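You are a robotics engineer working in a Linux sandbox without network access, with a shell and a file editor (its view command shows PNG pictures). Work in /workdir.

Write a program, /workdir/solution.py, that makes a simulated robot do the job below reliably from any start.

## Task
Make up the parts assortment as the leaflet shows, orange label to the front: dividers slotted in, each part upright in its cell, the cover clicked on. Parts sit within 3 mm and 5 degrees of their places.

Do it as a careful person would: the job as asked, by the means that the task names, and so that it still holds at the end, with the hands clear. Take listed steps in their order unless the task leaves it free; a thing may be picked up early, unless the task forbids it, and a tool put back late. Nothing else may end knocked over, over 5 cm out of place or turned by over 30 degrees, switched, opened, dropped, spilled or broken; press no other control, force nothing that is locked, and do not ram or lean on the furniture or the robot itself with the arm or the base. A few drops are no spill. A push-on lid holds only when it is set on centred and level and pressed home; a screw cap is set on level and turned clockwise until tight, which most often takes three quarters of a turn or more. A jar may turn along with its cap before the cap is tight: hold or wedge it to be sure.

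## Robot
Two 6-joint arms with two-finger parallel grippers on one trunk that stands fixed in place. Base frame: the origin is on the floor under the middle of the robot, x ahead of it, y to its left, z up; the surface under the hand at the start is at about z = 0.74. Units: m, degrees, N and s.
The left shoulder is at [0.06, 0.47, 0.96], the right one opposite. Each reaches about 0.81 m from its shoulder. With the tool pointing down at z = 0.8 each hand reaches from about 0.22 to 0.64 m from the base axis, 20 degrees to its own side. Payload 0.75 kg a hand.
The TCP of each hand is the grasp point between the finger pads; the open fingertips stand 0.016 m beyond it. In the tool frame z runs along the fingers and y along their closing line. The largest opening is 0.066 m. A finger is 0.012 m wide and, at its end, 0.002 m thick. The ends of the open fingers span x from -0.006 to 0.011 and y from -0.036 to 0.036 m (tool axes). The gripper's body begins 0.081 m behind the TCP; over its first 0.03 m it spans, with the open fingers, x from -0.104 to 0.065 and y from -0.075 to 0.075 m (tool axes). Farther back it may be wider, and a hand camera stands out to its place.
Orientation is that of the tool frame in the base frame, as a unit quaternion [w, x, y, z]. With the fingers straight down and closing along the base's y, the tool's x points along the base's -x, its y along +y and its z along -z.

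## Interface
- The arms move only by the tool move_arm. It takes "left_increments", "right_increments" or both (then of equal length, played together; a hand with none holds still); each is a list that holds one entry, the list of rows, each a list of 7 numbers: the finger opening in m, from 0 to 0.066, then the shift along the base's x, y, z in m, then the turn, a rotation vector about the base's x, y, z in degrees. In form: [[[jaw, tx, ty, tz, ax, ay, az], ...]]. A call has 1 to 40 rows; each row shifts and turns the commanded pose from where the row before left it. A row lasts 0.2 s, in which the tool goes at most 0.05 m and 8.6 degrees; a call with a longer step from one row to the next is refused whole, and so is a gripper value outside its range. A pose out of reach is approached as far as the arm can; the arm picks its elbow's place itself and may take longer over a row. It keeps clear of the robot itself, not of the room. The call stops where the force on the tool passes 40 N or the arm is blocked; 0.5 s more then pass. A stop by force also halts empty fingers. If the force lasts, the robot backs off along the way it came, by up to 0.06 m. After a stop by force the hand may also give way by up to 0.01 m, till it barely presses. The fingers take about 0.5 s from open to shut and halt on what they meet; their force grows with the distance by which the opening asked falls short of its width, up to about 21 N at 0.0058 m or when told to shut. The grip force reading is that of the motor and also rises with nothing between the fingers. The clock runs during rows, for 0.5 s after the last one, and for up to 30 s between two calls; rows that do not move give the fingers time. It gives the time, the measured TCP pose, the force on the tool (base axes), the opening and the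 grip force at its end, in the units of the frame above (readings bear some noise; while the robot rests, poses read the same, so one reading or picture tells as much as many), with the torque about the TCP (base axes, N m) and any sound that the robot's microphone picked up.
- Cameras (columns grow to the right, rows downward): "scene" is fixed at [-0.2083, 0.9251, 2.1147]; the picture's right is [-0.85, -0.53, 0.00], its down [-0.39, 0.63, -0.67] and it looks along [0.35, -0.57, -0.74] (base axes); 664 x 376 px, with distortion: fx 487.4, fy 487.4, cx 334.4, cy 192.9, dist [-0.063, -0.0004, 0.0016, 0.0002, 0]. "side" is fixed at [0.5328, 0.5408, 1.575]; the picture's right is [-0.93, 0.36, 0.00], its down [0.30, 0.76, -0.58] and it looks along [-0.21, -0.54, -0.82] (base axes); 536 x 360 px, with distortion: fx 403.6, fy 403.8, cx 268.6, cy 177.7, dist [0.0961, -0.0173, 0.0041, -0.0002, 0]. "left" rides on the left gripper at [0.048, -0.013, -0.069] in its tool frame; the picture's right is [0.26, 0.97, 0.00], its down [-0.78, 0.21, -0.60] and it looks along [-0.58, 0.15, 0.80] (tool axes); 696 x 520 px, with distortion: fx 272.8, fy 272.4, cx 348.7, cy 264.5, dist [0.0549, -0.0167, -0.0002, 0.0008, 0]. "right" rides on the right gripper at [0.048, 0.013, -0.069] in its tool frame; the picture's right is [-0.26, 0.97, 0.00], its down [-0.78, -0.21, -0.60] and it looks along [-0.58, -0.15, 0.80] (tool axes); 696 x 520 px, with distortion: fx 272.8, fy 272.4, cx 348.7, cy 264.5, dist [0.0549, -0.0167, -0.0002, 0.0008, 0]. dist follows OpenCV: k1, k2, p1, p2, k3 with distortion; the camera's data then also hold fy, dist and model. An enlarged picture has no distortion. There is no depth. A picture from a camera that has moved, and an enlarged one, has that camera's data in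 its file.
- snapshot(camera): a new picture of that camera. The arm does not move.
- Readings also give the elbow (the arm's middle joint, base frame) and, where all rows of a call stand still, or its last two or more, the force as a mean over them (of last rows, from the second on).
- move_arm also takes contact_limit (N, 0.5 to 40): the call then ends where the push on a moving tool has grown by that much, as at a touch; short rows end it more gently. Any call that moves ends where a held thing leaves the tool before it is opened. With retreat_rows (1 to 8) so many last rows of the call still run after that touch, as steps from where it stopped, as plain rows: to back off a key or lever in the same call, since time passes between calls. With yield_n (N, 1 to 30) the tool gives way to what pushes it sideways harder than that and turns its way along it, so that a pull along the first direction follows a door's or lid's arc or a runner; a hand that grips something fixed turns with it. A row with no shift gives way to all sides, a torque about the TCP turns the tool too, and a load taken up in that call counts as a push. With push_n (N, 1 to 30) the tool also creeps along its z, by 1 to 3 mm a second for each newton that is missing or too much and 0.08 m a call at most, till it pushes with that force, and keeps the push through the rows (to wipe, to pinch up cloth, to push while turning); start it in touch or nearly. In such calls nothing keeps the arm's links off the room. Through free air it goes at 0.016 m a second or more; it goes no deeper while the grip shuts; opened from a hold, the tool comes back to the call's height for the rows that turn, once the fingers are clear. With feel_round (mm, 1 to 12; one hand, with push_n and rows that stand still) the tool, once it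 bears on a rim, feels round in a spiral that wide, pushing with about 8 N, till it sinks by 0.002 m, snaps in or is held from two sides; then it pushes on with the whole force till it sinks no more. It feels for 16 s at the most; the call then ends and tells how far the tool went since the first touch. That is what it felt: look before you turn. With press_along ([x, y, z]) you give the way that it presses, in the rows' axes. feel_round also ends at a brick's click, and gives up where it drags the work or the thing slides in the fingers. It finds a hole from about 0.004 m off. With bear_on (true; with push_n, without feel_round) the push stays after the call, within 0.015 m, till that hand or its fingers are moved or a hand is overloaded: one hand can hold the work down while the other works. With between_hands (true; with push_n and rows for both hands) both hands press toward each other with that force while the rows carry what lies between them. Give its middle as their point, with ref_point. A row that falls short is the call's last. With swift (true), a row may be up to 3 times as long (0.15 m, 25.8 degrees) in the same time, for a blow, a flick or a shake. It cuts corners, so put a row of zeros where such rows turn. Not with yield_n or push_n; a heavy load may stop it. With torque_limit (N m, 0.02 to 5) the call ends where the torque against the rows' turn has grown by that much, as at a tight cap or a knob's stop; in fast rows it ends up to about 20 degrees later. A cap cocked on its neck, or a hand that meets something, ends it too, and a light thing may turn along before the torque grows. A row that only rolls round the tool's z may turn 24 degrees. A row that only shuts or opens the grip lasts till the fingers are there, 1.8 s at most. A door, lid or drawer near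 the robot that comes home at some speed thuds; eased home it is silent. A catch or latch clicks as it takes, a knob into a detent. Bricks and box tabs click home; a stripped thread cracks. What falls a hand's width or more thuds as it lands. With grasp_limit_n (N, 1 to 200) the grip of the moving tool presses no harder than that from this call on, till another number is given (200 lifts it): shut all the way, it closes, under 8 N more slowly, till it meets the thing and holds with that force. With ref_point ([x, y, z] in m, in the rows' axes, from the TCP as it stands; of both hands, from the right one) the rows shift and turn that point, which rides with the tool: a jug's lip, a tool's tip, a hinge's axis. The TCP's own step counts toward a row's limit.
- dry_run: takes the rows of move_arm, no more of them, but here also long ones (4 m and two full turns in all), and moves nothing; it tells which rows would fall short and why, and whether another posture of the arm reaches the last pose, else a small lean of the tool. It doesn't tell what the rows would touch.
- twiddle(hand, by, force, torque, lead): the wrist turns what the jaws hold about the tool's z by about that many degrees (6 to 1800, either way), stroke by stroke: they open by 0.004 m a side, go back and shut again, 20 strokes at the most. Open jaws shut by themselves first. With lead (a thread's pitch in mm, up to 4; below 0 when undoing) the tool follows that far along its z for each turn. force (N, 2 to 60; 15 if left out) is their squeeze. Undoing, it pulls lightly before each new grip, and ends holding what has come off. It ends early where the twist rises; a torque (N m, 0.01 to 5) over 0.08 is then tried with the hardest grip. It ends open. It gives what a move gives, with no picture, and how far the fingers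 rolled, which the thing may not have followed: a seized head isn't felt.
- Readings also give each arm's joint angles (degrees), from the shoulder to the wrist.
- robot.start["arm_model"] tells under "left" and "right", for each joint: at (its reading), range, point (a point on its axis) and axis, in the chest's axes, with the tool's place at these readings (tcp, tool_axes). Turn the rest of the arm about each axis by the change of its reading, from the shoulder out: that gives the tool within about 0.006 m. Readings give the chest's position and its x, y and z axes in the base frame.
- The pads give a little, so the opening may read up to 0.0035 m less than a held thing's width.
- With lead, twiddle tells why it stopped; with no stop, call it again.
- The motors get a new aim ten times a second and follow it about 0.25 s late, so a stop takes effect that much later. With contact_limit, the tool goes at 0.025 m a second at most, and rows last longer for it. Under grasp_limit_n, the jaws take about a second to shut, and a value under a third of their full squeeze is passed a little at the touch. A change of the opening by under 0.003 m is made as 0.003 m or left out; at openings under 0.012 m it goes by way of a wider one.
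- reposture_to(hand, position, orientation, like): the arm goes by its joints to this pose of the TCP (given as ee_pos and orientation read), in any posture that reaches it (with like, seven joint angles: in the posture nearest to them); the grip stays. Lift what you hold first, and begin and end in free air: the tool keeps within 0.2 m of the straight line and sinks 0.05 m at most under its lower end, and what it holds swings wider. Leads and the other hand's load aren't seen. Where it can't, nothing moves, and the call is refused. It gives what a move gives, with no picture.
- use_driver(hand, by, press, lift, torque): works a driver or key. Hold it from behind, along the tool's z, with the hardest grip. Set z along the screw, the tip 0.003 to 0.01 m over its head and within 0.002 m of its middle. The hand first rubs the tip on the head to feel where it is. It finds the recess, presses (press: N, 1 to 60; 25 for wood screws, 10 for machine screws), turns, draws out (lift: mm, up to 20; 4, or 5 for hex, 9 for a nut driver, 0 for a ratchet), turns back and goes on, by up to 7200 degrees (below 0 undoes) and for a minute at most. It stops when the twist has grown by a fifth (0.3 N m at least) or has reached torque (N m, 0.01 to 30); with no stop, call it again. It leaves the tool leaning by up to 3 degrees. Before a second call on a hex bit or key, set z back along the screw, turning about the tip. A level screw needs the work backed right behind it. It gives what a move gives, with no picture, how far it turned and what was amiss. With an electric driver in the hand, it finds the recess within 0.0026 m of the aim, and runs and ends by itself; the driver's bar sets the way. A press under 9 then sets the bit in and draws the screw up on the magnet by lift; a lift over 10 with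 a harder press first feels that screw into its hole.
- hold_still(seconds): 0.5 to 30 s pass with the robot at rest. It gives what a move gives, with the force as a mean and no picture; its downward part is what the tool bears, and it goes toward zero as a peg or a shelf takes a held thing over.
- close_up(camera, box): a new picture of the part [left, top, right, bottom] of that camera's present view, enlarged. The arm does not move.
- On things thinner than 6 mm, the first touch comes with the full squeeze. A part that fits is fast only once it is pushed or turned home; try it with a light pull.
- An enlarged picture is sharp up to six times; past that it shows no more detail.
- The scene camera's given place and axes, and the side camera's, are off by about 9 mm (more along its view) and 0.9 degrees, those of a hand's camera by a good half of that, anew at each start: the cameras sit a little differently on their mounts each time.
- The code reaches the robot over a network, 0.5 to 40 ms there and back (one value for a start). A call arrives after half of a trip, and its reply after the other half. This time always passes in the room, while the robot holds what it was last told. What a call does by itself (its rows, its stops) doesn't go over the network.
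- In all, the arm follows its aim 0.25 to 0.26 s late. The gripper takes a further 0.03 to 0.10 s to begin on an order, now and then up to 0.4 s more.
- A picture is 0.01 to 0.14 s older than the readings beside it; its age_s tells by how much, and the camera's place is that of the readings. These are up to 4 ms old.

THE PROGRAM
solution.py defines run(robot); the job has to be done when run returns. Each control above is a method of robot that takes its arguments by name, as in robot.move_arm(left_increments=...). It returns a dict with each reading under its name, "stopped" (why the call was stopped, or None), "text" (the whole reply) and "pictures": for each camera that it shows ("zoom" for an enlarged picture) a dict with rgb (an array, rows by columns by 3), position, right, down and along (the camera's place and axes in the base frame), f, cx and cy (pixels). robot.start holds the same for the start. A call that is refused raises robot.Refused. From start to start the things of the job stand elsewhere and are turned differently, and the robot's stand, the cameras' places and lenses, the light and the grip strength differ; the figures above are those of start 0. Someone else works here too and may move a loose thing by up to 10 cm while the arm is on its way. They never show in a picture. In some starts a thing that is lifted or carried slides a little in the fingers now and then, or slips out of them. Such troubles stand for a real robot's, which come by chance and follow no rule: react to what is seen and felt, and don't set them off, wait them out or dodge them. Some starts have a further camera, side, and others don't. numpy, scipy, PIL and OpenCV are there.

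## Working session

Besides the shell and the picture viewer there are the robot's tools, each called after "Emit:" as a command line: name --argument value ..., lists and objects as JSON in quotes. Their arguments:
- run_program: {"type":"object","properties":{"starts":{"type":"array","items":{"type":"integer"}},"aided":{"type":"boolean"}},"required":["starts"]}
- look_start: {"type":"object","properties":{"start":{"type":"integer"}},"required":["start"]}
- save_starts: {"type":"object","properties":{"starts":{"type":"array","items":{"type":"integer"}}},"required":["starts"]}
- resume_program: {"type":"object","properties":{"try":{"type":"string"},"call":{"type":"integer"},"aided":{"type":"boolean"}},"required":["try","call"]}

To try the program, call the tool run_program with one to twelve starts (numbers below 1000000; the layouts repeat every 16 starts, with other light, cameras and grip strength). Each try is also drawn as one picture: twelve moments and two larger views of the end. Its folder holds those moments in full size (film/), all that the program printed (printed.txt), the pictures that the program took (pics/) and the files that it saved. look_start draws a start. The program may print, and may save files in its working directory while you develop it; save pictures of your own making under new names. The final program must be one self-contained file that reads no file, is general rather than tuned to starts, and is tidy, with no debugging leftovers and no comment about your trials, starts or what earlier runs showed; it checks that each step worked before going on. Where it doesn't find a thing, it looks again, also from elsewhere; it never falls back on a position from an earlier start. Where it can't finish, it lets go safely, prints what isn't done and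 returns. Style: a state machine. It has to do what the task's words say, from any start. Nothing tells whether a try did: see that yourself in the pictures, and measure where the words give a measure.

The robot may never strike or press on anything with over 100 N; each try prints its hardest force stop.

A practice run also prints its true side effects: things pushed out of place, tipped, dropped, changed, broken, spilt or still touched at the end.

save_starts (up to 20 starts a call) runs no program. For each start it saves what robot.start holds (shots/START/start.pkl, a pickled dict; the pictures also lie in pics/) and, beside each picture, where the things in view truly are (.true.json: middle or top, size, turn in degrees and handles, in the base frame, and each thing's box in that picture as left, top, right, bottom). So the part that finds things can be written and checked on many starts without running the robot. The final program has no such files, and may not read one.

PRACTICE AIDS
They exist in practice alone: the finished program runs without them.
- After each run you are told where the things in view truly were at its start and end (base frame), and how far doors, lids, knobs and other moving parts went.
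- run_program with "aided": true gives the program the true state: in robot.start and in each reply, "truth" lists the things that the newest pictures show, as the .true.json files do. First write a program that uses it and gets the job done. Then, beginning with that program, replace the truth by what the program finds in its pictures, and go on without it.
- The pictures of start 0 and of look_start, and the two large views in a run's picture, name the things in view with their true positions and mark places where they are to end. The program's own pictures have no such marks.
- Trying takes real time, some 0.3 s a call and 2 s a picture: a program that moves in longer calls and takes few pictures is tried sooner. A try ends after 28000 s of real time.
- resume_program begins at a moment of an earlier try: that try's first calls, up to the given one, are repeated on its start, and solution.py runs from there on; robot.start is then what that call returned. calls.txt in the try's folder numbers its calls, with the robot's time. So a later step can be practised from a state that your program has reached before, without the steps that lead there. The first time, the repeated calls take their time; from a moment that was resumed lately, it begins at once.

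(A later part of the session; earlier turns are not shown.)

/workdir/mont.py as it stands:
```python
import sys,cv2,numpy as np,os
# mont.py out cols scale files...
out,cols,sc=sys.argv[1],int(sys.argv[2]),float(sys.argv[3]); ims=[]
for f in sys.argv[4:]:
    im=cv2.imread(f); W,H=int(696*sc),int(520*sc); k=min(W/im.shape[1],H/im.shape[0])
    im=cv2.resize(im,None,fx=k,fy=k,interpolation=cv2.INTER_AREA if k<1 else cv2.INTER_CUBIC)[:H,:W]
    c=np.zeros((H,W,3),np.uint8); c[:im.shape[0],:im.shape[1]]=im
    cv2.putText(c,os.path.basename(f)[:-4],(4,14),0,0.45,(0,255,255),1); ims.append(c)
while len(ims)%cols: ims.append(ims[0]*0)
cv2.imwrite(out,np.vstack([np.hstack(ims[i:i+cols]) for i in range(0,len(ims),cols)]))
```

Emit:
run_program --starts '[0,1,2,3,4,5,6,7,8,9]' --aided true

```text
start 0: the program ran to its end; ended at 2638 s after 623 calls; force stops 0; side effects: none; picture: runs/045_start0/film.png
truly, at the start (base frame, m): grey assortment case middle [0.47, -0.013, 0.752], turned -99.0 degrees; long white divider middle [0.288, -0.311, 0.754], turned -78.0 degrees; long white divider middle [0.32, -0.305, 0.754], turned -78.0 degrees; short orange divider middle [0.352, -0.298, 0.754], turned -78.0 degrees; short orange divider middle [0.385, -0.291, 0.754], turned -78.0 degrees; silver capacitor middle [0.556, 0.236, 0.763], turned -10.0 degrees; red wire spool middle [0.304, 0.202, 0.758], turned -180.0 degrees; yellow transformer middle [0.317, -0.09, 0.759], turned 137.0 degrees; green pilot lamp middle [0.659, 0.236, 0.761], turned -3.0 degrees; copper choke middle [0.336, -0.175, 0.758], turned -39.0 degrees; pink capacitor middle [0.456, 0.279, 0.761], turned 85.0 degrees; gold heat sink middle [0.387, 0.206, 0.757], turned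 107.0 degrees; cream rheostat middle [0.618, -0.088, 0.763], turned -10.0 degrees; fluted black knob middle [0.385, 0.133, 0.757], turned 127.0 degrees; clear cover middle [0.559, -0.349, 0.775], turned -92.0 degrees; divider stand middle [0.336, -0.301, 0.745], turned -78.0 degrees
truly, at the end (base frame, m): grey assortment case middle [0.347, -0.006, 0.752], turned -91.0 degrees; long white divider middle [0.372, -0.006, 0.754], turned -91.0 degrees; long white divider middle [0.321, -0.006, 0.754], turned -91.0 degrees; short orange divider middle [0.347, -0.034, 0.754], turned 179.0 degrees; short orange divider middle [0.347, 0.022, 0.754], turned 180.0 degrees; silver capacitor middle [0.399, 0.049, 0.767], turned -91.0 degrees; red wire spool middle [0.398, -0.007, 0.762], turned -134.0 degrees; yellow transformer middle [0.397, -0.062, 0.763], turned 88.0 degrees; green pilot lamp middle [0.346, 0.048, 0.765], turned -128.0 degrees; copper choke middle [0.346, -0.006, 0.762], turned -52.0 degrees; pink capacitor middle [0.346, -0.061, 0.765], turned 90.0 degrees; gold heat sink middle [0.301, 0.139, 0.757], turned 88.0 degrees; cream rheostat middle [0.618, -0.088, 0.763], turned -10.0 degrees; fluted black knob middle [0.385, 0.133, 0.757], turned 127.0 degrees; clear cover middle [0.559, -0.349, 0.775], turned -92.0 degrees; divider stand middle [0.337, -0.301, 0.745], turned -79.0 degrees
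The silver capacitor left the fingers and is looked for.
The gold heat sink left the fingers and is looked for.
Stopped because the gold heat sink could not be brought to its place.
Not done: gold heat sink, cream rheostat, black knob, cover

start 1: the program ran to its end; ended at 1037 s after 695 calls; force stops 0; side effects: none; picture: runs/045_start1/film.png
truly, at the start (base frame, m): grey assortment case middle [0.467, -0.037, 0.752], turned 1.0 degrees; long white divider middle [0.296, -0.284, 0.754], turned -81.0 degrees; long white divider middle [0.328, -0.278, 0.754], turned -81.0 degrees; short orange divider middle [0.361, -0.273, 0.754], turned -81.0 degrees; short orange divider middle [0.393, -0.268, 0.754], turned -81.0 degrees; silver capacitor middle [0.348, 0.255, 0.763], turned 11.0 degrees; red wire spool middle [0.605, 0.111, 0.758], turned -112.0 degrees; yellow transformer middle [0.327, -0.106, 0.759], turned 63.0 degrees; green pilot lamp middle [0.367, 0.378, 0.761], turned -42.0 degrees; copper choke middle [0.629, -0.085, 0.758], turned -46.0 degrees; pink capacitor middle [0.306, -0.007, 0.761], turned 106.0 degrees; gold heat sink middle [0.477, 0.287, 0.757], turned 28.0 degrees; cream rheostat middle [0.561, 0.226, 0.763], turned 34.0 degrees; fluted black knob middle [0.416, 0.089, 0.757], turned 96.0 degrees; clear cover middle [0.556, -0.284, 0.775], turned -95.0 degrees; divider stand middle [0.344, -0.276, 0.745], turned -81.0 degrees
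truly, at the end (base frame, m): grey assortment case middle [0.333, 0.006, 0.752], turned -88.0 degrees; long white divider middle [0.358, 0.007, 0.754], turned -88.0 degrees; long white divider middle [0.307, 0.005, 0.754], turned -88.0 degrees; short orange divider middle [0.334, -0.021, 0.754], turned -178.0 degrees; short orange divider middle [0.332, 0.033, 0.754], turned -178.0 degrees; silver capacitor middle [0.381, 0.063, 0.767], turned -88.0 degrees; red wire spool middle [0.383, 0.013, 0.762], turned -108.0 degrees; yellow transformer middle [0.383, -0.046, 0.763], turned -88.0 degrees; green pilot lamp middle [0.33, 0.061, 0.765], turned -71.0 degrees; copper choke middle [0.333, 0.005, 0.762], turned -100.0 degrees; pink capacitor middle [0.334, -0.049, 0.765], turned 91.0 degrees; gold heat sink middle [0.278, 0.059, 0.761], turned 92.0 degrees; cream rheostat middle [0.28, 0.005, 0.767], turned 19.0 degrees; fluted black knob middle [0.284, -0.05, 0.761], turned 3.0 degrees; clear cover middle [0.444, -0.097, 0.79], turned -91.0 degrees; divider stand middle [0.343, -0.276, 0.745], turned -81.0 degrees
The yellow transformer left the fingers and is looked for.
The cream rheostat left the fingers and is looked for.
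The cover left the fingers and is looked for.
Stopped because the cover could not be brought to its place.
Not done: cover

start 2: the program ran to its end; ended at 871 s after 605 calls; force stops 1, the hardest at 44 N; side effects: none; picture: runs/045_start2/film.png
truly, at the start (base frame, m): grey assortment case middle [0.361, -0.029, 0.752], turned 115.0 degrees; long white divider middle [0.269, -0.294, 0.754], turned -95.0 degrees; long white divider middle [0.302, -0.297, 0.754], turned -95.0 degrees; short orange divider middle [0.335, -0.299, 0.754], turned -95.0 degrees; short orange divider middle [0.367, -0.302, 0.754], turned -95.0 degrees; silver capacitor middle [0.48, 0.301, 0.763], turned 156.0 degrees; red wire spool middle [0.572, -0.032, 0.758], turned 74.0 degrees; yellow transformer middle [0.267, 0.154, 0.759], turned -143.0 degrees; green pilot lamp middle [0.625, 0.244, 0.761], turned -10.0 degrees; copper choke middle [0.457, 0.147, 0.758], turned -130.0 degrees; pink capacitor middle [0.503, 0.229, 0.761], turned 27.0 degrees; gold heat sink middle [0.359, 0.156, 0.757], turned -141.0 degrees; cream rheostat middle [0.256, 0.297, 0.763], turned -168.0 degrees; fluted black knob middle [0.642, 0.346, 0.757], turned 173.0 degrees; clear cover middle [0.489, -0.305, 0.775], turned -85.0 degrees; divider stand middle [0.318, -0.298, 0.745], turned -95.0 degrees
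truly, at the end (base frame, m): grey assortment case middle [0.339, -0.001, 0.752], turned -90.0 degrees; long white divider middle [0.364, -0.001, 0.754], turned -90.0 degrees; long white divider middle [0.313, -0.001, 0.754], turned -90.0 degrees; short orange divider middle [0.338, -0.029, 0.754], turned 179.0 degrees; short orange divider middle [0.338, 0.026, 0.754], turned 180.0 degrees; silver capacitor middle [0.39, 0.062, 0.767], turned 88.0 degrees; red wire spool middle [0.39, -0.002, 0.762], turned -180.0 degrees; yellow transformer middle [0.389, -0.057, 0.763], turned -90.0 degrees; green pilot lamp middle [0.339, 0.057, 0.765], turned -41.0 degrees; copper choke middle [0.338, -0.002, 0.762], turned -131.0 degrees; pink capacitor middle [0.339, -0.057, 0.765], turned 90.0 degrees; gold heat sink middle [0.287, 0.055, 0.761], turned -91.0 degrees; cream rheostat middle [0.283, -0.001, 0.767], turned -140.0 degrees; fluted black knob middle [0.286, -0.059, 0.761], turned -171.0 degrees; clear cover middle [0.398, -0.046, 0.794], turned -85.0 degrees; divider stand middle [0.315, -0.298, 0.745], turned -96.0 degrees
The red spool left the fingers and is looked for.
The green lamp left the fingers and is looked for.
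The cover left the fingers and is looked for.
Stopped because the cover could not be brought to its place.
Not done: cover

start 3: the program ran to its end; ended at 996 s after 649 calls; force stops 0; side effects: none; picture: runs/045_start3/film.png
truly, at the start (base frame, m): grey assortment case middle [0.421, -0.034, 0.752], turned -95.0 degrees; long white divider middle [0.29, -0.276, 0.754], turned -76.0 degrees; long white divider middle [0.322, -0.268, 0.754], turned -76.0 degrees; short orange divider middle [0.354, -0.26, 0.754], turned -76.0 degrees; short orange divider middle [0.386, -0.252, 0.754], turned -76.0 degrees; silver capacitor middle [0.381, 0.392, 0.763], turned 3.0 degrees; red wire spool middle [0.578, -0.032, 0.758], turned -172.0 degrees; yellow transformer middle [0.488, 0.132, 0.759], turned 91.0 degrees; green pilot lamp middle [0.328, 0.25, 0.761], turned 145.0 degrees; copper choke middle [0.513, 0.205, 0.758], turned 143.0 degrees; pink capacitor middle [0.596, 0.298, 0.761], turned 21.0 degrees; gold heat sink middle [0.243, 0.169, 0.757], turned -65.0 degrees; cream rheostat middle [0.349, 0.131, 0.763], turned -31.0 degrees; fluted black knob middle [0.588, 0.101, 0.757], turned -110.0 degrees; clear cover middle [0.531, -0.252, 0.775], turned -96.0 degrees; divider stand middle [0.338, -0.264, 0.745], turned -76.0 degrees
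truly, at the end (base frame, m): grey assortment case middle [0.341, 0.001, 0.752], turned -90.0 degrees; long white divider middle [0.367, 0.001, 0.754], turned -90.0 degrees; long white divider middle [0.316, 0.001, 0.754], turned -90.0 degrees; short orange divider middle [0.341, -0.027, 0.754], turned 180.0 degrees; short orange divider middle [0.341, 0.028, 0.754], turned 180.0 degrees; silver capacitor middle [0.393, 0.055, 0.767], turned 90.0 degrees; red wire spool middle [0.392, 0.0, 0.762], turned -82.0 degrees; yellow transformer middle [0.392, -0.053, 0.763], turned 90.0 degrees; green pilot lamp middle [0.341, 0.055, 0.765], turned 145.0 degrees; copper choke middle [0.341, 0.001, 0.762], turned 127.0 degrees; pink capacitor middle [0.341, -0.055, 0.765], turned 90.0 degrees; gold heat sink middle [0.289, 0.055, 0.761], turned 90.0 degrees; cream rheostat middle [0.29, 0.002, 0.767], turned -19.0 degrees; fluted black knob middle [0.289, -0.054, 0.761], turned 146.0 degrees; clear cover middle [0.521, -0.252, 0.775], turned -97.0 degrees; divider stand middle [0.337, -0.264, 0.745], turned -76.0 degrees
The red spool left the fingers and is looked for.
The cream rheostat left the fingers and is looked for.
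The cover left the fingers and is looked for.
Stopped because the cover could not be brought to its place.
Not done: cover

start 4: the program ran to its end; ended at 1011 s after 693 calls; force stops 0; side effects: none; picture: runs/045_start4/film.png
truly, at the start (base frame, m): grey assortment case middle [0.561, -0.028, 0.752], turned -95.0 degrees; long white divider middle [0.329, -0.282, 0.754], turned -105.0 degrees; long white divider middle [0.361, -0.291, 0.754], turned -105.0 degrees; short orange divider middle [0.392, -0.3, 0.754], turned -105.0 degrees; short orange divider middle [0.424, -0.308, 0.754], turned -105.0 degrees; silver capacitor middle [0.341, 0.046, 0.763], turned 165.0 degrees; red wire spool middle [0.423, -0.055, 0.758], turned -176.0 degrees; yellow transformer middle [0.455, 0.188, 0.759], turned 171.0 degrees; green pilot lamp middle [0.376, 0.381, 0.761], turned 96.0 degrees; copper choke middle [0.305, -0.145, 0.758], turned 133.0 degrees; pink capacitor middle [0.517, 0.128, 0.761], turned -72.0 degrees; gold heat sink middle [0.378, 0.272, 0.757], turned -98.0 degrees; cream rheostat middle [0.492, 0.297, 0.763], turned 97.0 degrees; fluted black knob middle [0.374, 0.135, 0.757], turned -171.0 degrees; clear cover middle [0.546, -0.336, 0.775], turned -90.0 degrees; divider stand middle [0.376, -0.295, 0.745], turned -105.0 degrees
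truly, at the end (base frame, m): grey assortment case middle [0.341, -0.012, 0.752], turned -91.0 degrees; long white divider middle [0.367, -0.012, 0.754], turned -91.0 degrees; long white divider middle [0.316, -0.011, 0.754], turned -91.0 degrees; short orange divider middle [0.341, -0.039, 0.754], turned 179.0 degrees; short orange divider middle [0.341, 0.016, 0.754], turned 179.0 degrees; silver capacitor middle [0.393, 0.044, 0.767], turned 89.0 degrees; red wire spool middle [0.392, -0.013, 0.762], turned 139.0 degrees; yellow transformer middle [0.39, -0.067, 0.763], turned 89.0 degrees; green pilot lamp middle [0.342, 0.043, 0.765], turned 71.0 degrees; copper choke middle [0.341, -0.013, 0.762], turned 133.0 degrees; pink capacitor middle [0.341, -0.067, 0.765], turned -91.0 degrees; gold heat sink middle [0.29, 0.044, 0.761], turned -91.0 degrees; cream rheostat middle [0.29, -0.011, 0.767], turned 68.0 degrees; fluted black knob middle [0.288, -0.065, 0.761], turned -170.0 degrees; clear cover middle [0.341, -0.012, 0.788], turned -91.0 degrees; divider stand middle [0.372, -0.294, 0.745], turned -105.0 degrees
The copper choke left the fingers and is looked for.
The green lamp left the fingers and is looked for.
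The gold heat sink left the fingers and is looked for.
The cover left the fingers and is looked for.
The assortment is made up.

start 5: the program ran to its end; ended at 1113 s after 726 calls; force stops 0; side effects: none; picture: runs/045_start5/film.png
truly, at the start (base frame, m): grey assortment case middle [0.508, 0.025, 0.752], turned -95.0 degrees; long white divider middle [0.284, -0.168, 0.754], turned -97.0 degrees; long white divider middle [0.317, -0.172, 0.754], turned -97.0 degrees; short orange divider middle [0.35, -0.176, 0.754], turned -97.0 degrees; short orange divider middle [0.382, -0.18, 0.754], turned -97.0 degrees; silver capacitor middle [0.319, 0.053, 0.763], turned -175.0 degrees; red wire spool middle [0.295, 0.284, 0.758], turned -126.0 degrees; yellow transformer middle [0.334, 0.166, 0.759], turned 21.0 degrees; green pilot lamp middle [0.387, 0.429, 0.761], turned 176.0 degrees; copper choke middle [0.326, 0.366, 0.758], turned 58.0 degrees; pink capacitor middle [0.375, 0.071, 0.761], turned 74.0 degrees; gold heat sink middle [0.61, 0.379, 0.757], turned 67.0 degrees; cream rheostat middle [0.716, 0.27, 0.763], turned 128.0 degrees; fluted black knob middle [0.624, 0.168, 0.757], turned 150.0 degrees; clear cover middle [0.552, -0.26, 0.775], turned -107.0 degrees; divider stand middle [0.333, -0.174, 0.745], turned -97.0 degrees
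truly, at the end (base frame, m): grey assortment case middle [0.346, 0.012, 0.752], turned -89.0 degrees; long white divider middle [0.371, 0.012, 0.754], turned -89.0 degrees; long white divider middle [0.321, 0.012, 0.754], turned -89.0 degrees; short orange divider middle [0.346, -0.015, 0.754], turned -179.0 degrees; short orange divider middle [0.346, 0.039, 0.754], turned -179.0 degrees; silver capacitor middle [0.396, 0.067, 0.767], turned -89.0 degrees; red wire spool middle [0.396, 0.012, 0.762], turned 169.0 degrees; yellow transformer middle [0.398, -0.042, 0.763], turned -89.0 degrees; green pilot lamp middle [0.345, 0.068, 0.765], turned 132.0 degrees; copper choke middle [0.346, 0.013, 0.762], turned 73.0 degrees; pink capacitor middle [0.347, -0.042, 0.765], turned 91.0 degrees; gold heat sink middle [0.294, 0.066, 0.761], turned 91.0 degrees; cream rheostat middle [0.296, 0.011, 0.767], turned 33.0 degrees; fluted black knob middle [0.295, -0.044, 0.761], turned 164.0 degrees; clear cover middle [0.346, 0.012, 0.788], turned -89.0 degrees; divider stand middle [0.335, -0.175, 0.745], turned -97.0 degrees
The red spool left the fingers and is looked for.
The red spool left the fingers and is looked for.
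The cream rheostat left the fingers and is looked for.
The cover left the fingers and is looked for.
The assortment is made up.

start 6: the program ran to its end; ended at 1242 s after 716 calls; force stops 0; side effects: none; picture: runs/045_start6/film.png
truly, at the start (base frame, m): grey assortment case middle [0.403, -0.131, 0.752], turned 62.0 degrees; long white divider middle [0.316, -0.371, 0.754], turned -83.0 degrees; long white divider middle [0.348, -0.367, 0.754], turned -83.0 degrees; short orange divider middle [0.381, -0.362, 0.754], turned -83.0 degrees; short orange divider middle [0.414, -0.358, 0.754], turned -83.0 degrees; silver capacitor middle [0.564, 0.003, 0.763], turned 92.0 degrees; red wire spool middle [0.592, -0.189, 0.758], turned -115.0 degrees; yellow transformer middle [0.569, -0.079, 0.759], turned -98.0 degrees; green pilot lamp middle [0.31, 0.255, 0.761], turned -24.0 degrees; copper choke middle [0.491, 0.304, 0.758], turned 120.0 degrees; pink capacitor middle [0.328, 0.184, 0.761], turned -167.0 degrees; gold heat sink middle [0.727, 0.202, 0.757], turned 114.0 degrees; cream rheostat middle [0.3, 0.033, 0.763], turned 134.0 degrees; fluted black knob middle [0.57, 0.153, 0.757], turned 97.0 degrees; clear cover middle [0.547, -0.358, 0.775], turned -92.0 degrees; divider stand middle [0.365, -0.365, 0.745], turned -83.0 degrees
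truly, at the end (base frame, m): grey assortment case middle [0.342, -0.009, 0.752], turned -89.0 degrees; long white divider middle [0.368, -0.009, 0.754], turned 91.0 degrees; long white divider middle [0.317, -0.009, 0.754], turned -89.0 degrees; short orange divider middle [0.343, -0.036, 0.754], turned -179.0 degrees; short orange divider middle [0.342, 0.018, 0.754], turned -179.0 degrees; silver capacitor middle [0.394, 0.047, 0.767], turned 92.0 degrees; red wire spool middle [0.393, -0.009, 0.762], turned -98.0 degrees; yellow transformer middle [0.394, -0.063, 0.763], turned -90.0 degrees; green pilot lamp middle [0.341, 0.046, 0.765], turned -23.0 degrees; copper choke middle [0.343, -0.009, 0.762], turned -172.0 degrees; pink capacitor middle [0.344, -0.064, 0.765], turned -90.0 degrees; gold heat sink middle [0.29, 0.046, 0.761], turned -90.0 degrees; cream rheostat middle [0.291, -0.009, 0.767], turned 146.0 degrees; fluted black knob middle [0.292, -0.065, 0.761], turned -2.0 degrees; clear cover middle [0.342, -0.009, 0.788], turned -89.0 degrees; divider stand middle [0.368, -0.364, 0.745], turned -83.0 degrees
The copper choke left the fingers and is looked for.
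The copper choke left the fingers and is looked for.
The gold heat sink left the fingers and is looked for.
The cover left the fingers and is looked for.
The assortment is made up.

start 7: the program ran to its end; ended at 961 s after 669 calls; force stops 0; side effects: none; picture: runs/045_start7/film.png
truly, at the start (base frame, m): grey assortment case middle [0.545, 0.047, 0.752], turned -90.0 degrees; long white divider middle [0.391, -0.224, 0.754], turned -86.0 degrees; long white divider middle [0.423, -0.222, 0.754], turned -86.0 degrees; short orange divider middle [0.456, -0.219, 0.754], turned -86.0 degrees; short orange divider middle [0.489, -0.217, 0.754], turned -86.0 degrees; silver capacitor middle [0.745, 0.364, 0.763], turned -167.0 degrees; red wire spool middle [0.533, 0.354, 0.758], turned 142.0 degrees; yellow transformer middle [0.568, 0.195, 0.759], turned 143.0 degrees; green pilot lamp middle [0.505, 0.286, 0.761], turned 154.0 degrees; copper choke middle [0.393, -0.084, 0.758], turned -32.0 degrees; pink capacitor middle [0.348, 0.077, 0.761], turned -39.0 degrees; gold heat sink middle [0.399, 0.364, 0.757], turned 89.0 degrees; cream rheostat middle [0.386, 0.236, 0.763], turned 43.0 degrees; fluted black knob middle [0.648, 0.393, 0.757], turned -162.0 degrees; clear cover middle [0.639, -0.249, 0.775], turned -156.0 degrees; divider stand middle [0.44, -0.22, 0.745], turned -86.0 degrees
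truly, at the end (base frame, m): grey assortment case middle [0.386, -0.02, 0.752], turned -90.0 degrees; long white divider middle [0.412, -0.02, 0.754], turned -90.0 degrees; long white divider middle [0.36, -0.019, 0.754], turned -90.0 degrees; short orange divider middle [0.386, -0.047, 0.754], turned 180.0 degrees; short orange divider middle [0.386, 0.008, 0.754], turned 180.0 degrees; silver capacitor middle [0.437, 0.036, 0.767], turned 90.0 degrees; red wire spool middle [0.437, -0.02, 0.762], turned 127.0 degrees; yellow transformer middle [0.436, -0.075, 0.763], turned 90.0 degrees; green pilot lamp middle [0.386, 0.035, 0.765], turned 139.0 degrees; copper choke middle [0.386, -0.02, 0.762], turned -77.0 degrees; pink capacitor middle [0.386, -0.074, 0.765], turned 89.0 degrees; gold heat sink middle [0.335, 0.035, 0.761], turned 89.0 degrees; cream rheostat middle [0.334, -0.02, 0.767], turned 37.0 degrees; fluted black knob middle [0.335, -0.075, 0.761], turned 164.0 degrees; clear cover middle [0.386, -0.02, 0.788], turned -90.0 degrees; divider stand middle [0.432, -0.221, 0.745], turned -87.0 degrees
The yellow transformer left the fingers and is looked for.
The black knob left the fingers and is looked for.
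The cover left the fingers and is looked for.
The assortment is made up.

start 8: the program ran to its end; ended at 859 s after 594 calls; force stops 0; side effects: none; picture: runs/045_start8/film.png
truly, at the start (base frame, m): grey assortment case middle [0.408, 0.044, 0.752], turned -164.0 degrees; long white divider middle [0.311, -0.247, 0.754], turned -60.0 degrees; long white divider middle [0.339, -0.23, 0.754], turned -60.0 degrees; short orange divider middle [0.368, -0.214, 0.754], turned -60.0 degrees; short orange divider middle [0.397, -0.198, 0.754], turned -60.0 degrees; silver capacitor middle [0.522, 0.373, 0.763], turned -165.0 degrees; red wire spool middle [0.562, 0.084, 0.758], turned -51.0 degrees; yellow transformer middle [0.46, 0.393, 0.759], turned 101.0 degrees; green pilot lamp middle [0.328, 0.466, 0.761], turned 52.0 degrees; copper choke middle [0.601, 0.156, 0.758], turned 102.0 degrees; pink capacitor middle [0.567, 0.238, 0.761], turned 104.0 degrees; gold heat sink middle [0.398, 0.299, 0.757], turned -146.0 degrees; cream rheostat middle [0.605, 0.344, 0.763], turned 144.0 degrees; fluted black knob middle [0.571, -0.012, 0.757], turned 88.0 degrees; clear cover middle [0.542, -0.229, 0.775], turned -84.0 degrees; divider stand middle [0.354, -0.222, 0.745], turned -60.0 degrees
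truly, at the end (base frame, m): grey assortment case middle [0.344, -0.007, 0.752], turned -92.0 degrees; long white divider middle [0.37, -0.008, 0.754], turned -92.0 degrees; long white divider middle [0.319, -0.006, 0.754], turned -92.0 degrees; short orange divider middle [0.343, -0.034, 0.754], turned 178.0 degrees; short orange divider middle [0.345, 0.021, 0.754], turned 178.0 degrees; silver capacitor middle [0.398, 0.046, 0.767], turned 88.0 degrees; red wire spool middle [0.395, -0.008, 0.762], turned -55.0 degrees; yellow transformer middle [0.393, -0.063, 0.763], turned 88.0 degrees; green pilot lamp middle [0.347, 0.048, 0.765], turned 41.0 degrees; copper choke middle [0.344, -0.007, 0.762], turned 85.0 degrees; pink capacitor middle [0.342, -0.062, 0.765], turned 88.0 degrees; gold heat sink middle [0.295, 0.05, 0.761], turned -92.0 degrees; cream rheostat middle [0.293, -0.004, 0.767], turned 119.0 degrees; fluted black knob middle [0.292, -0.06, 0.761], turned -132.0 degrees; clear cover middle [0.344, -0.007, 0.788], turned -92.0 degrees; divider stand middle [0.346, -0.227, 0.745], turned -61.0 degrees
The silver capacitor left the fingers and is looked for.
The copper choke left the fingers and is looked for.
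The cover left the fingers and is looked for.
The assortment is made up.

start 9: the program ran to its end; ended at 905 s after 617 calls; force stops 0; side effects: none; picture: runs/045_start9/film.png
truly, at the start (base frame, m): grey assortment case middle [0.536, -0.085, 0.752], turned 104.0 degrees; long white divider middle [0.323, -0.349, 0.754], turned -63.0 degrees; long white divider middle [0.353, -0.334, 0.754], turned -63.0 degrees; short orange divider middle [0.382, -0.319, 0.754], turned -63.0 degrees; short orange divider middle [0.412, -0.304, 0.754], turned -63.0 degrees; silver capacitor middle [0.398, 0.136, 0.763], turned -128.0 degrees; red wire spool middle [0.331, 0.163, 0.758], turned -117.0 degrees; yellow transformer middle [0.541, 0.393, 0.759], turned 138.0 degrees; green pilot lamp middle [0.59, 0.236, 0.761], turned -65.0 degrees; copper choke middle [0.594, 0.168, 0.758], turned 55.0 degrees; pink capacitor middle [0.54, 0.07, 0.761], turned 9.0 degrees; gold heat sink middle [0.305, 0.093, 0.757], turned 100.0 degrees; cream rheostat middle [0.468, 0.347, 0.763], turned -23.0 degrees; fluted black knob middle [0.423, 0.226, 0.757], turned 36.0 degrees; clear cover middle [0.562, -0.33, 0.775], turned -89.0 degrees; divider stand middle [0.368, -0.326, 0.745], turned -63.0 degrees
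truly, at the end (base frame, m): grey assortment case middle [0.338, 0.009, 0.752], turned -90.0 degrees; long white divider middle [0.363, 0.009, 0.754], turned -90.0 degrees; long white divider middle [0.313, 0.009, 0.754], turned -90.0 degrees; short orange divider middle [0.338, -0.018, 0.754], turned -180.0 degrees; short orange divider middle [0.338, 0.037, 0.754], turned 180.0 degrees; silver capacitor middle [0.39, 0.065, 0.767], turned -89.0 degrees; red wire spool middle [0.388, 0.01, 0.762], turned -118.0 degrees; yellow transformer middle [0.389, -0.045, 0.763], turned 90.0 degrees; green pilot lamp middle [0.338, 0.065, 0.765], turned -69.0 degrees; copper choke middle [0.338, 0.01, 0.762], turned 54.0 degrees; pink capacitor middle [0.338, -0.047, 0.765], turned -91.0 degrees; gold heat sink middle [0.286, 0.063, 0.761], turned -90.0 degrees; cream rheostat middle [0.292, 0.009, 0.767], turned -51.0 degrees; fluted black knob middle [0.291, -0.045, 0.761], turned 22.0 degrees; clear cover middle [0.373, -0.003, 0.801], turned -92.0 degrees; divider stand middle [0.365, -0.328, 0.745], turned -63.0 degrees
The pink capacitor left the fingers and is looked for.
The cream rheostat left the fingers and is looked for.
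The cover left the fingers and is looked for.
Stopped because the cover could not be brought to its place.
Not done: cover
```

```bash
cd /workdir; for s in 0 1 2 3 4 5 6 7 8 9; do grep -E "^DROP" runs/045_start$s/log.txt | sed -E "s/^DROP/$s/; s/ w 0.*//; s/\.[0-9] / /g" | cut -c1-120; done; for s in 1 3; do echo == $s; sed -n '/DROP.*cover/,$p' runs/045_start$s/log.txt | grep -v VERDICT | cut -c1-150 | head -24; done
```

```text
0 306 silver capacitor (456 99 55 y-66 t1.7) [([0.497, 0.149, 0.763], -44.0, 0)]
0 439 gold heat sink (316 71 64 y92 t0.4) [([0.301, 0.139, 0.757], 88.0, 180)]
1 83 yellow transformer (471 401 26 y30 t1.8) [([0.48, 0.381, 0.759], 31.0, 0)]
1 513 cream rheostat (481 124 68 y-4 t0.2) [([0.544, 0.195, 0.763], 32.0, 0)]
1 612 cover (379 -33 69 y90 t0.5) [([0.444, -0.097, 0.79], -91.0, 7)]
2 249 red spool (497 -24 55 y34 t7.0) [([0.532, -0.017, 0.758], 92.0, 0)]
2 399 green lamp (624 237 38 y5 t0.5) [([0.626, 0.244, 0.761], -10.0, 0)]
2 535 cover (327 0 65 y89 t0.3) [([0.379, -0.048, 0.807], -89.0, 16)]
3 240 red spool (573 -39 30 y0 t0.1) [([0.573, -0.033, 0.758], -172.0, 0)]
3 449 cream rheostat (317 51 66 y-41 t0.3) [([0.339, 0.145, 0.759], 0.0, 90)]
3 571 cover (484 -171 68 y85 t0.7) [([0.525, -0.252, 0.775], -97.0, 0)]
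4 450 copper choke (334 -57 78 y-8 t1.0) [([0.319, -0.131, 0.758], 147.0, 0)]
4 494 green lamp (373 386 37 y-1 t0.9) [([0.376, 0.382, 0.761], 96.0, 0)]
4 649 cover (545 -330 30 y90 t1.4) [([0.542, -0.338, 0.775], -90.0, 0)]
5 278 red spool (400 14 46 y-59 t0.7) [([0.394, 0.077, 0.763], -179.0, 90)]
5 534 cream rheostat (599 258 53 y35 t16.5) [([0.624, 0.252, 0.763], 150.0, 0)]
5 686 cover (559 -265 36 y72 t0.5) [([0.551, -0.261, 0.775], -107.0, 0)]
6 421 copper choke (330 -5 64 y-29 t0.5) [([0.454, 0.123, 0.757], 157.0, 91)]
6 549 gold heat sink (551 248 30 y173 t58.8) [([0.587, 0.215, 0.757], -175.0, 0)]
6 674 cover (540 -350 35 y87 t0.3) [([0.544, -0.359, 0.775], -92.0, 0)]
7 290 yellow transformer (550 143 26 y142 t1.1) [([0.549, 0.145, 0.759], 143.0, 0)]
7 552 black knob (649 392 36 y4 t0.1) [([0.647, 0.393, 0.757], -162.0, 0)]
7 625 cover (544 -120 72 y53 t0.2) [([0.579, -0.162, 0.781], -139.0, 4)]
8 300 silver capacitor (525 370 36 y16 t0.1) [([0.52, 0.375, 0.763], -165.0, 0)]
8 367 copper choke (602 153 39 y0 t0.1) [([0.6, 0.157, 0.758], 102.0, 0)]
8 549 cover (494 -151 70 y94 t0.2) [([0.542, -0.23, 0.775], -84.0, 0)]
9 323 pink capacitor (545 60 34 y8 t0.5) [([0.538, 0.07, 0.761], 9.0, 0)]
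9 440 cream rheostat (479 340 38 y-1 t0.6) [([0.468, 0.348, 0.763], -23.0, 0)]
9 555 cover (338 9 66 y89 t0.9) [([0.361, -0.002, 0.802], -91.0, 14)]
== 1
DROP 612 cover (379.8 -33.9 69.5 y90.7 t0.5) [([0.444, -0.097, 0.79], -91.0, 7)] w 0.0
   line 612 the held thing left the tool miss [-47.2   38.39  -4.32  -0.18  -0.09   1.06] F [-7.5, -8.4, -0.5] w 0.0
 lost 612 t1001
   relax 613 moved [-1.01 -2.42 -1.74]
   jaw 614 66.0 -> 66.0 moved [-0.51 -0.51  0.3 ]
 search 615 t1003
   fit 617 find_dropped_cover cover e0.71 c0.69 v0.81 n185 OK (357.4 -44.9 10.4 y88.1 t3.9) d [-22.35 -10.98  10.39   3.79  -0.81  -2.56]
   fit 617 find_dropped_cover cover e0.72 c0.70 v0.69 n166 OK (354.4 -34.2 -15.2 y88.3 t5.6) d [-25.36  -0.29 -15.19   5.52  -0.82  -2.37]
   fit 617 find_dropped_cover cover e0.68 c0.69 v0.81 n213 OK (355.6 -45.9 12.3 y88.0 t3.1) d [-24.13 -11.94  -1.71   3.07   0.28  -2.69]
   fit 617 find_dropped_cover cover e0.69 c0.69 v0.84 n183 OK (367.6 -38.1 26.5 y91.8 t14.7) d [-12.19  -4.21  12.49   4.99 -13.78   1.05]
   fit 617 find_dropped_cover cover e0.73 c0.65 v0.72 n166 OK (334.8 -3.1 35.3 y92.3 t4.0) d [-44.99  30.78  -3.73   3.58   1.83   1.63]
   fit 617 find_dropped_cover cover e0.72 c0.71 v0.87 n194 OK (374.1 -32.5 41.3 y91.3 t23.9) d [ -5.65   1.4    2.29  10.53 -21.44   0.62]
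PICK 617 t1009 cover left pitch 4 cost 0.1 (334.8 -3.1 35.3 y92.3 t4.0) -> (332.7 4.3 14.5 y91.8 t0.3)
   fit 620 measure case e0.69 c0.56 v0.34 n414 OK (332.0 4.8 0.6 y-88.3 t0.2) d [-0.72  0.48  0.56  0.09  0.13 -0.01]
   fit 621 measure cover e0.66 c0.56 v0.48 n279 OK (333.0 3.1 25.2 y92.3 t6.3) d [ -1.14   5.64 -10.18   0.86   2.76   0.07]
   settle 625 True [-0.9 -1.1 2.2|-0.2] [-0.1 -0.8 1.9|-0.0] [-0.6 0.2 4.0|0.1] [0.9 -0.4 0.7|0.0]
   jaw 626 0.0 -> 0.0 moved [0.21 0.7  0.02]
   relax 627 moved [-0.01  0.   -1.8 ]
   jaw 628 26.0 -> 26.0 moved [-0.7  -0.09  0.08]
 search 629 t1025
   fit 631 find_dropped_cover cover e0.57 c0.60 v0.63 n159 OK (308.0 23.2 -15.4 y91.6 t1.0) d [-25.    20.13 -15.42  -0.21  -0.98  -0.66]
   fit 631 find_dropped_cover cover e0.67 c0.56 v0.70 n153 OK (329.8 21.5 -11.2 y91.9 t19.6) d [ -3.17  18.43 -11.17  -2.12 -19.44  -0.44]
   fit 631 find_dropped_cover cover e0.63 c0.58 v0.86 n172 OK (352.0 50.5 -1.8 y91.3 t3.4) d [ 19.    47.39 -15.77  -0.04  -3.44  -0.99]
   fit 631 find_dropped_cover cover e0.66 c0.57 v0.74 n162 OK (330.3 12.1 -10.9 y92.3 t22.7) d [ -2.65   9.03 -24.87 -10.8  -19.93  -0.05]
== 3
DROP 571 cover (484.6 -171.2 68.7 y85.4 t0.7) [([0.525, -0.252, 0.775], -97.0, 0)] w 0.0
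   line 571 the held thing left the tool miss [-148.24  167.17   -3.5     0.68   -0.42    4.4 ] F [-2.5, -1.7, 0.9] w 0.0
 lost 571 t879
   relax 572 moved [-0.18 -0.01  1.21]
   jaw 573 66.0 -> 65.7 moved [0.6  0.11 1.09]
 search 574 t881
   fit 576 find_dropped_cover cover e0.38 c0.80 v0.66 n207 OK (445.4 -191.5 2.1 y83.1 t2.9) d [-39.1  -20.29   2.12   0.43   2.89  -2.3 ]
   fit 576 find_dropped_cover cover e0.54 c0.81 v0.70 n188 OK (458.6 -195.1 -6.2 y83.3 t7.5) d [-25.97 -23.96  -6.21   4.02  -6.38  -2.01]
   fit 576 find_dropped_cover cover e0.37 c0.79 v0.64 n211 OK (443.8 -190.2 15.5 y83.1 t2.2) d [-40.74 -19.     1.47   0.59   2.15  -2.28]
   fit 576 find_dropped_cover cover e0.41 c0.81 v0.73 n202 OK (464.6 -192.8 13.3 y83.1 t18.8) d [-20.   -21.67  -0.71   3.38 -18.49  -2.23]
   fit 576 find_dropped_cover cover e0.55 c0.73 v0.76 n117 OK (557.5 -193.1 51.5 y85.8 t1.3) d [ 72.97 -21.96  12.47   0.42   1.26   0.49]
   fit 576 find_dropped_cover cover e0.98 c0.81 v0.94 n96 OK (528.9 -187.6 43.4 y89.7 t32.5) d [ 44.32 -16.41   4.35   5.23  32.04   4.23]
PICK 576 t887 cover right pitch 60 cost 6.7 (528.9 -187.6 43.4 y89.7 t32.5) -> (337.0 -3.1 13.7 y89.8 t0.2)
   fit 578 measure cover e0.00 c0.71 v0.32 n153 BAD (529.0 -187.6 43.4 y89.7 t32.5) d [ 0.1  -0.   -0.    0.    0.06 -0.  ]
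 search 578 t890
   fit 580 find_dropped_cover cover e0.61 c0.73 v0.85 n193 OK (593.4 -227.4 1.4 y83.7 t3.0) d [ 64.57 -39.84   1.38   0.59   2.94  -5.99]
   fit 580 find_dropped_cover cover e0.88 c0.71 v0.76 n137 OK (601.5 -237.8 4.6 y85.3 t4.9) d [ 72.59 -50.23   4.61   2.49   4.17  -4.44]
   fit 580 find_dropped_cover cover e0.61 c0.73 v0.91 n199 OK (587.7 -218.8 6.9 y84.1 t5.8) d [ 58.78 -31.18  -7.05   1.11   5.68  -5.6 ]
   fit 580 find_dropped_cover cover e0.89 c0.72 v0.78 n136 OK (601.4 -238.4 4.6 y84.8 t4.7) d [ 72.5  -50.8   -9.44   1.96   4.26  -4.9 ]
   fit 580 find_dropped_cover cover e0.69 c0.72 v0.78 n175 OK (597.8 -227.0 18.7 y83.5 t1.2) d [ 68.97 -39.46 -20.26  -1.07   0.55  -6.24]
   fit 580 find_dropped_cover cover e0.84 c0.72 v0.76 n152 OK (598.7 -237.5 10.2 y85.5 t4.6) d [ 69.87 -49.92 -28.83   3.02   3.41  -4.21]
PICK 580 t895 cover right pitch 23 cost 1.2 (601.4 -238.4 4.6 y84.8 t4.7) -> (337.0 -3.1 13.7 y89.8 t0.2)
   fit 582 measure cover e0.60 c0.62 v0.43 n241 OK (607.8 -236.6 -4.1 y86.5 t18.8) d [ 6.43  1.81 -8.62  1.57 14.2   1.91]
   fit 584 measure cover e0.57 c0.60 v0.36 n92 OK (608.6 -238.3 -4.6 y86.7 t23.6) d [ 0.84 -1.71 -0.5   0.09  4.93  0.31]
```

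```bash
cd /workdir; for s in 2 9; do echo == $s; sed -n '/DROP.*cover/,$p' runs/045_start$s/log.txt | grep -v -E "VERDICT|relax|settle" | sed -E 's/ d \[.*//' | cut -c1-130 | head -34; done; ls runs/045_start1/dbg/617* runs/045_start2/dbg/54* runs/045_start9/dbg/56* runs/045_start7/dbg/63*
```

```text
== 2
DROP 535 cover (327.7 0.3 65.9 y89.6 t0.3) [([0.379, -0.048, 0.807], -89.0, 16)] w 0.0
   line 535 the held thing left the tool miss [ 4.59 -3.59 -0.74  0.04 -0.13 -0.25] F [-2.6, -3.8, 0.7] w 0.0
 lost 535 t827
   jaw 537 66.0 -> 65.9 moved [0.1 0.1 0.4]
 search 538 t829
   fit 540 find_dropped_cover cover e0.85 c0.61 v0.73 n161 OK (291.8 -25.0 -3.0 y89.3 t0.2)
   fit 540 find_dropped_cover cover e0.86 c0.63 v0.72 n196 OK (302.5 -28.0 -6.7 y89.0 t9.5)
   fit 540 find_dropped_cover cover e0.85 c0.60 v0.82 n174 OK (290.7 -0.5 -3.1 y89.3 t1.0)
   fit 540 find_dropped_cover cover e0.86 c0.60 v0.78 n189 OK (304.7 -24.2 -5.8 y89.5 t10.5)
   fit 540 find_dropped_cover cover e0.82 c0.62 v0.75 n200 OK (288.8 -5.5 34.4 y89.3 t0.8)
   fit 540 find_dropped_cover cover e0.82 c0.62 v0.74 n199 OK (287.8 -10.4 37.4 y88.8 t3.6)
PICK 540 t834 cover right pitch 10 cost 0.0 (304.7 -24.2 -5.8 y89.5 t10.5) -> (332.5 -3.2 14.0 y89.3 t0.1)
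   fit 542 measure case e0.74 c0.56 v0.28 n299 OK (331.8 -4.8 -0.0 y-90.5 t0.3)
   fit 543 measure cover e0.80 c0.62 v0.36 n242 OK (303.5 -32.6 -19.0 y87.9 t10.4)
   !! 545 stopped in row 4 (right hand): the force on the tool passed its limit at 44 N (the readings are from after the stop); th
   line 545 stopped in row 4 (right hand): the force on the tool passed its limit at 44 N (the readings are from after the stop); 
   jaw 547 26.0 -> 25.9 moved [1.15 0.73 0.92]
 search 548 t850
   fit 550 find_dropped_cover cover e0.69 c0.66 v0.88 n166 OK (301.8 -50.1 -2.1 y89.9 t3.6)
   fit 550 find_dropped_cover cover e0.74 c0.67 v0.86 n167 OK (304.7 -53.6 -4.7 y92.2 t8.8)
   fit 550 find_dropped_cover cover e0.81 c0.62 v0.90 n189 OK (296.7 -9.5 32.9 y94.0 t5.1)
   fit 550 find_dropped_cover cover e0.81 c0.62 v0.90 n183 OK (298.1 -8.7 33.6 y94.7 t7.4)
   fit 550 find_dropped_cover cover e0.82 c0.66 v0.81 n199 OK (296.1 -49.4 31.9 y93.8 t3.9)
   fit 550 find_dropped_cover cover e0.82 c0.66 v0.79 n207 OK (285.5 -49.0 40.0 y94.4 t6.6)
PICK 550 t856 cover right pitch 4 cost 0.1 (296.1 -49.4 31.9 y93.8 t3.9) -> (331.9 -4.8 14.0 y89.5 t0.3)
   fit 552 measure case e0.71 c0.63 v0.36 n292 OK (332.3 -4.6 0.2 y-90.5 t0.0)
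   fit 553 measure cover e0.63 c0.63 v0.44 n273 OK (291.7 -48.4 38.6 y94.6 t6.0)
   jaw 557 0.0 -> 0.0 moved [-0.71 -1.45  0.18]
   jaw 559 26.0 -> 25.9 moved [0.11 0.22 0.12]
 search 560 t867
   fit 562 find_dropped_cover cover e0.84 c0.65 v0.96 n186 OK (301.8 -44.7 21.7 y92.8 t1.6)
   fit 562 find_dropped_cover cover e0.82 c0.59 v0.95 n174 OK (300.5 -10.1 23.1 y94.3 t4.6)
   fit 562 find_dropped_cover cover e0.82 c0.67 v0.93 n179 OK (301.9 -57.4 23.3 y92.9 t1.8)
   fit 562 find_dropped_cover cover e0.83 c0.64 v0.95 n187 OK (301.7 -46.4 22.7 y92.4 t2.1)
== 9
DROP 555 cover (338.8 9.5 66.5 y89.6 t0.9) [([0.361, -0.002, 0.802], -91.0, 14)] w 0.0
   line 555 the held thing left the tool miss [ 2.14 -2.45 -0.72 -0.34 -0.4  -0.12] F [-7.1, -12.2, -0.8] w 0.0
 lost 555 t843
   jaw 557 66.0 -> 66.1 moved [1.13 2.41 3.42]
 search 558 t845
   fit 560 find_dropped_cover cover e0.76 c0.62 v0.94 n169 OK (358.0 -7.8 11.8 y86.4 t5.3)
   fit 560 find_dropped_cover cover e0.77 c0.61 v0.92 n186 OK (348.1 1.6 23.7 y91.2 t13.9)
   fit 560 find_dropped_cover cover e0.77 c0.62 v0.94 n172 OK (353.6 -7.4 18.0 y86.9 t7.0)
   fit 560 find_dropped_cover cover e0.89 c0.47 v0.62 n223 OK (285.0 15.6 39.7 y87.8 t16.7)
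   fit 560 find_dropped_cover cover e0.75 c0.63 v0.91 n191 OK (349.1 -9.4 35.6 y86.7 t5.1)
   fit 560 find_dropped_cover cover e0.94 c0.47 v0.61 n195 OK (285.8 15.9 44.0 y87.8 t17.7)
PICK 560 t850 cover right pitch 18 cost 0.0 (285.8 15.9 44.0 y87.8 t17.7) -> (341.4 6.7 13.6 y89.4 t0.4)
   fit 562 measure case e0.74 c0.54 v0.20 n422 OK (340.2 3.2 0.2 y-90.5 t0.2)
   fit 563 measure cover e0.88 c0.47 v0.45 n228 OK (282.4 9.0 49.5 y88.2 t27.5)
   jaw 567 0.0 -> 0.0 moved [ 0.84 -0.12  0.21]
   jaw 569 26.0 -> 25.9 moved [-0.43  0.11 -0.1 ]
 search 570 t861
   fit 572 find_dropped_cover cover e0.81 c0.45 v0.75 n182 OK (259.2 -20.5 8.5 y88.9 t2.3)
   fit 572 find_dropped_cover cover e0.88 c0.46 v0.81 n197 OK (263.8 6.4 13.1 y93.5 t25.8)
   fit 572 find_dropped_cover cover e0.79 c0.46 v0.79 n190 OK (256.9 -8.4 25.0 y89.3 t2.1)
   fit 572 find_dropped_cover cover e0.86 c0.46 v0.78 n183 OK (258.0 -4.5 15.7 y93.3 t20.4)
   fit 572 find_dropped_cover cover e0.81 c0.47 v0.77 n211 OK (261.4 -15.7 23.8 y86.8 t3.7)
   fit 572 find_dropped_cover cover e0.79 c0.51 v0.68 n224 OK (268.1 -41.0 54.8 y87.7 t2.4)
PICK 572 t866 cover left pitch 12 cost 0.5 (263.8 6.4 13.1 y93.5 t25.8) -> (340.2 3.3 14.2 y89.5 t0.2)
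   fit 575 measure case e0.77 c0.60 v0.39 n393 OK (342.2 6.3 0.1 y-90.7 t0.1)
   fit 576 measure cover e0.86 c0.51 v0.48 n292 OK (266.5 14.5 4.5 y91.9 t20.3)
   jaw 578 0.0 -> 0.0 moved [ 0.5  -1.11 -0.31]
   jaw 580 26.0 -> 25.9 moved [ 0.12 -0.21 -0.07]
 search 581 t884
   fit 583 find_dropped_cover cover e0.86 c0.46 v0.70 n187 OK (239.1 37.2 30.1 y89.4 t1.0)
   fit 583 find_dropped_cover cover e0.82 c0.44 v0.89 n162 OK (264.1 23.8 3.9 y89.4 t18.3)
   fit 583 find_dropped_cover cover e0.86 c0.46 v0.64 n187 OK (240.5 50.3 29.9 y89.6 t1.6)
   fit 583 find_dropped_cover cover e0.86 c0.46 v0.74 n207 OK (249.4 37.8 27.3 y89.1 t9.6)
   fit 583 find_dropped_cover cover e0.73 c0.46 v0.82 n196 OK (246.7 18.5 40.4 y89.5 t2.2)
runs/045_start1/dbg/617_cover.jpg
runs/045_start2/dbg/540_cover.jpg
runs/045_start2/dbg/542_case.jpg
runs/045_start2/dbg/543_cover.jpg
runs/045_start7/dbg/630_cover.jpg
runs/045_start7/dbg/632_cover.jpg
runs/045_start7/dbg/634_cover.jpg
runs/045_start9/dbg/560_cover.jpg
runs/045_start9/dbg/562_case.jpg
runs/045_start9/dbg/563_cover.jpg
```

```bash
cd /workdir; python3 mont.py /tmp/m.png 2 0.9 runs/045_start1/dbg/617_cover.jpg runs/045_start2/dbg/540_cover.jpg runs/045_start9/dbg/560_cover.jpg runs/045_start7/dbg/630_cover.jpg
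```

```text
(no output)
```

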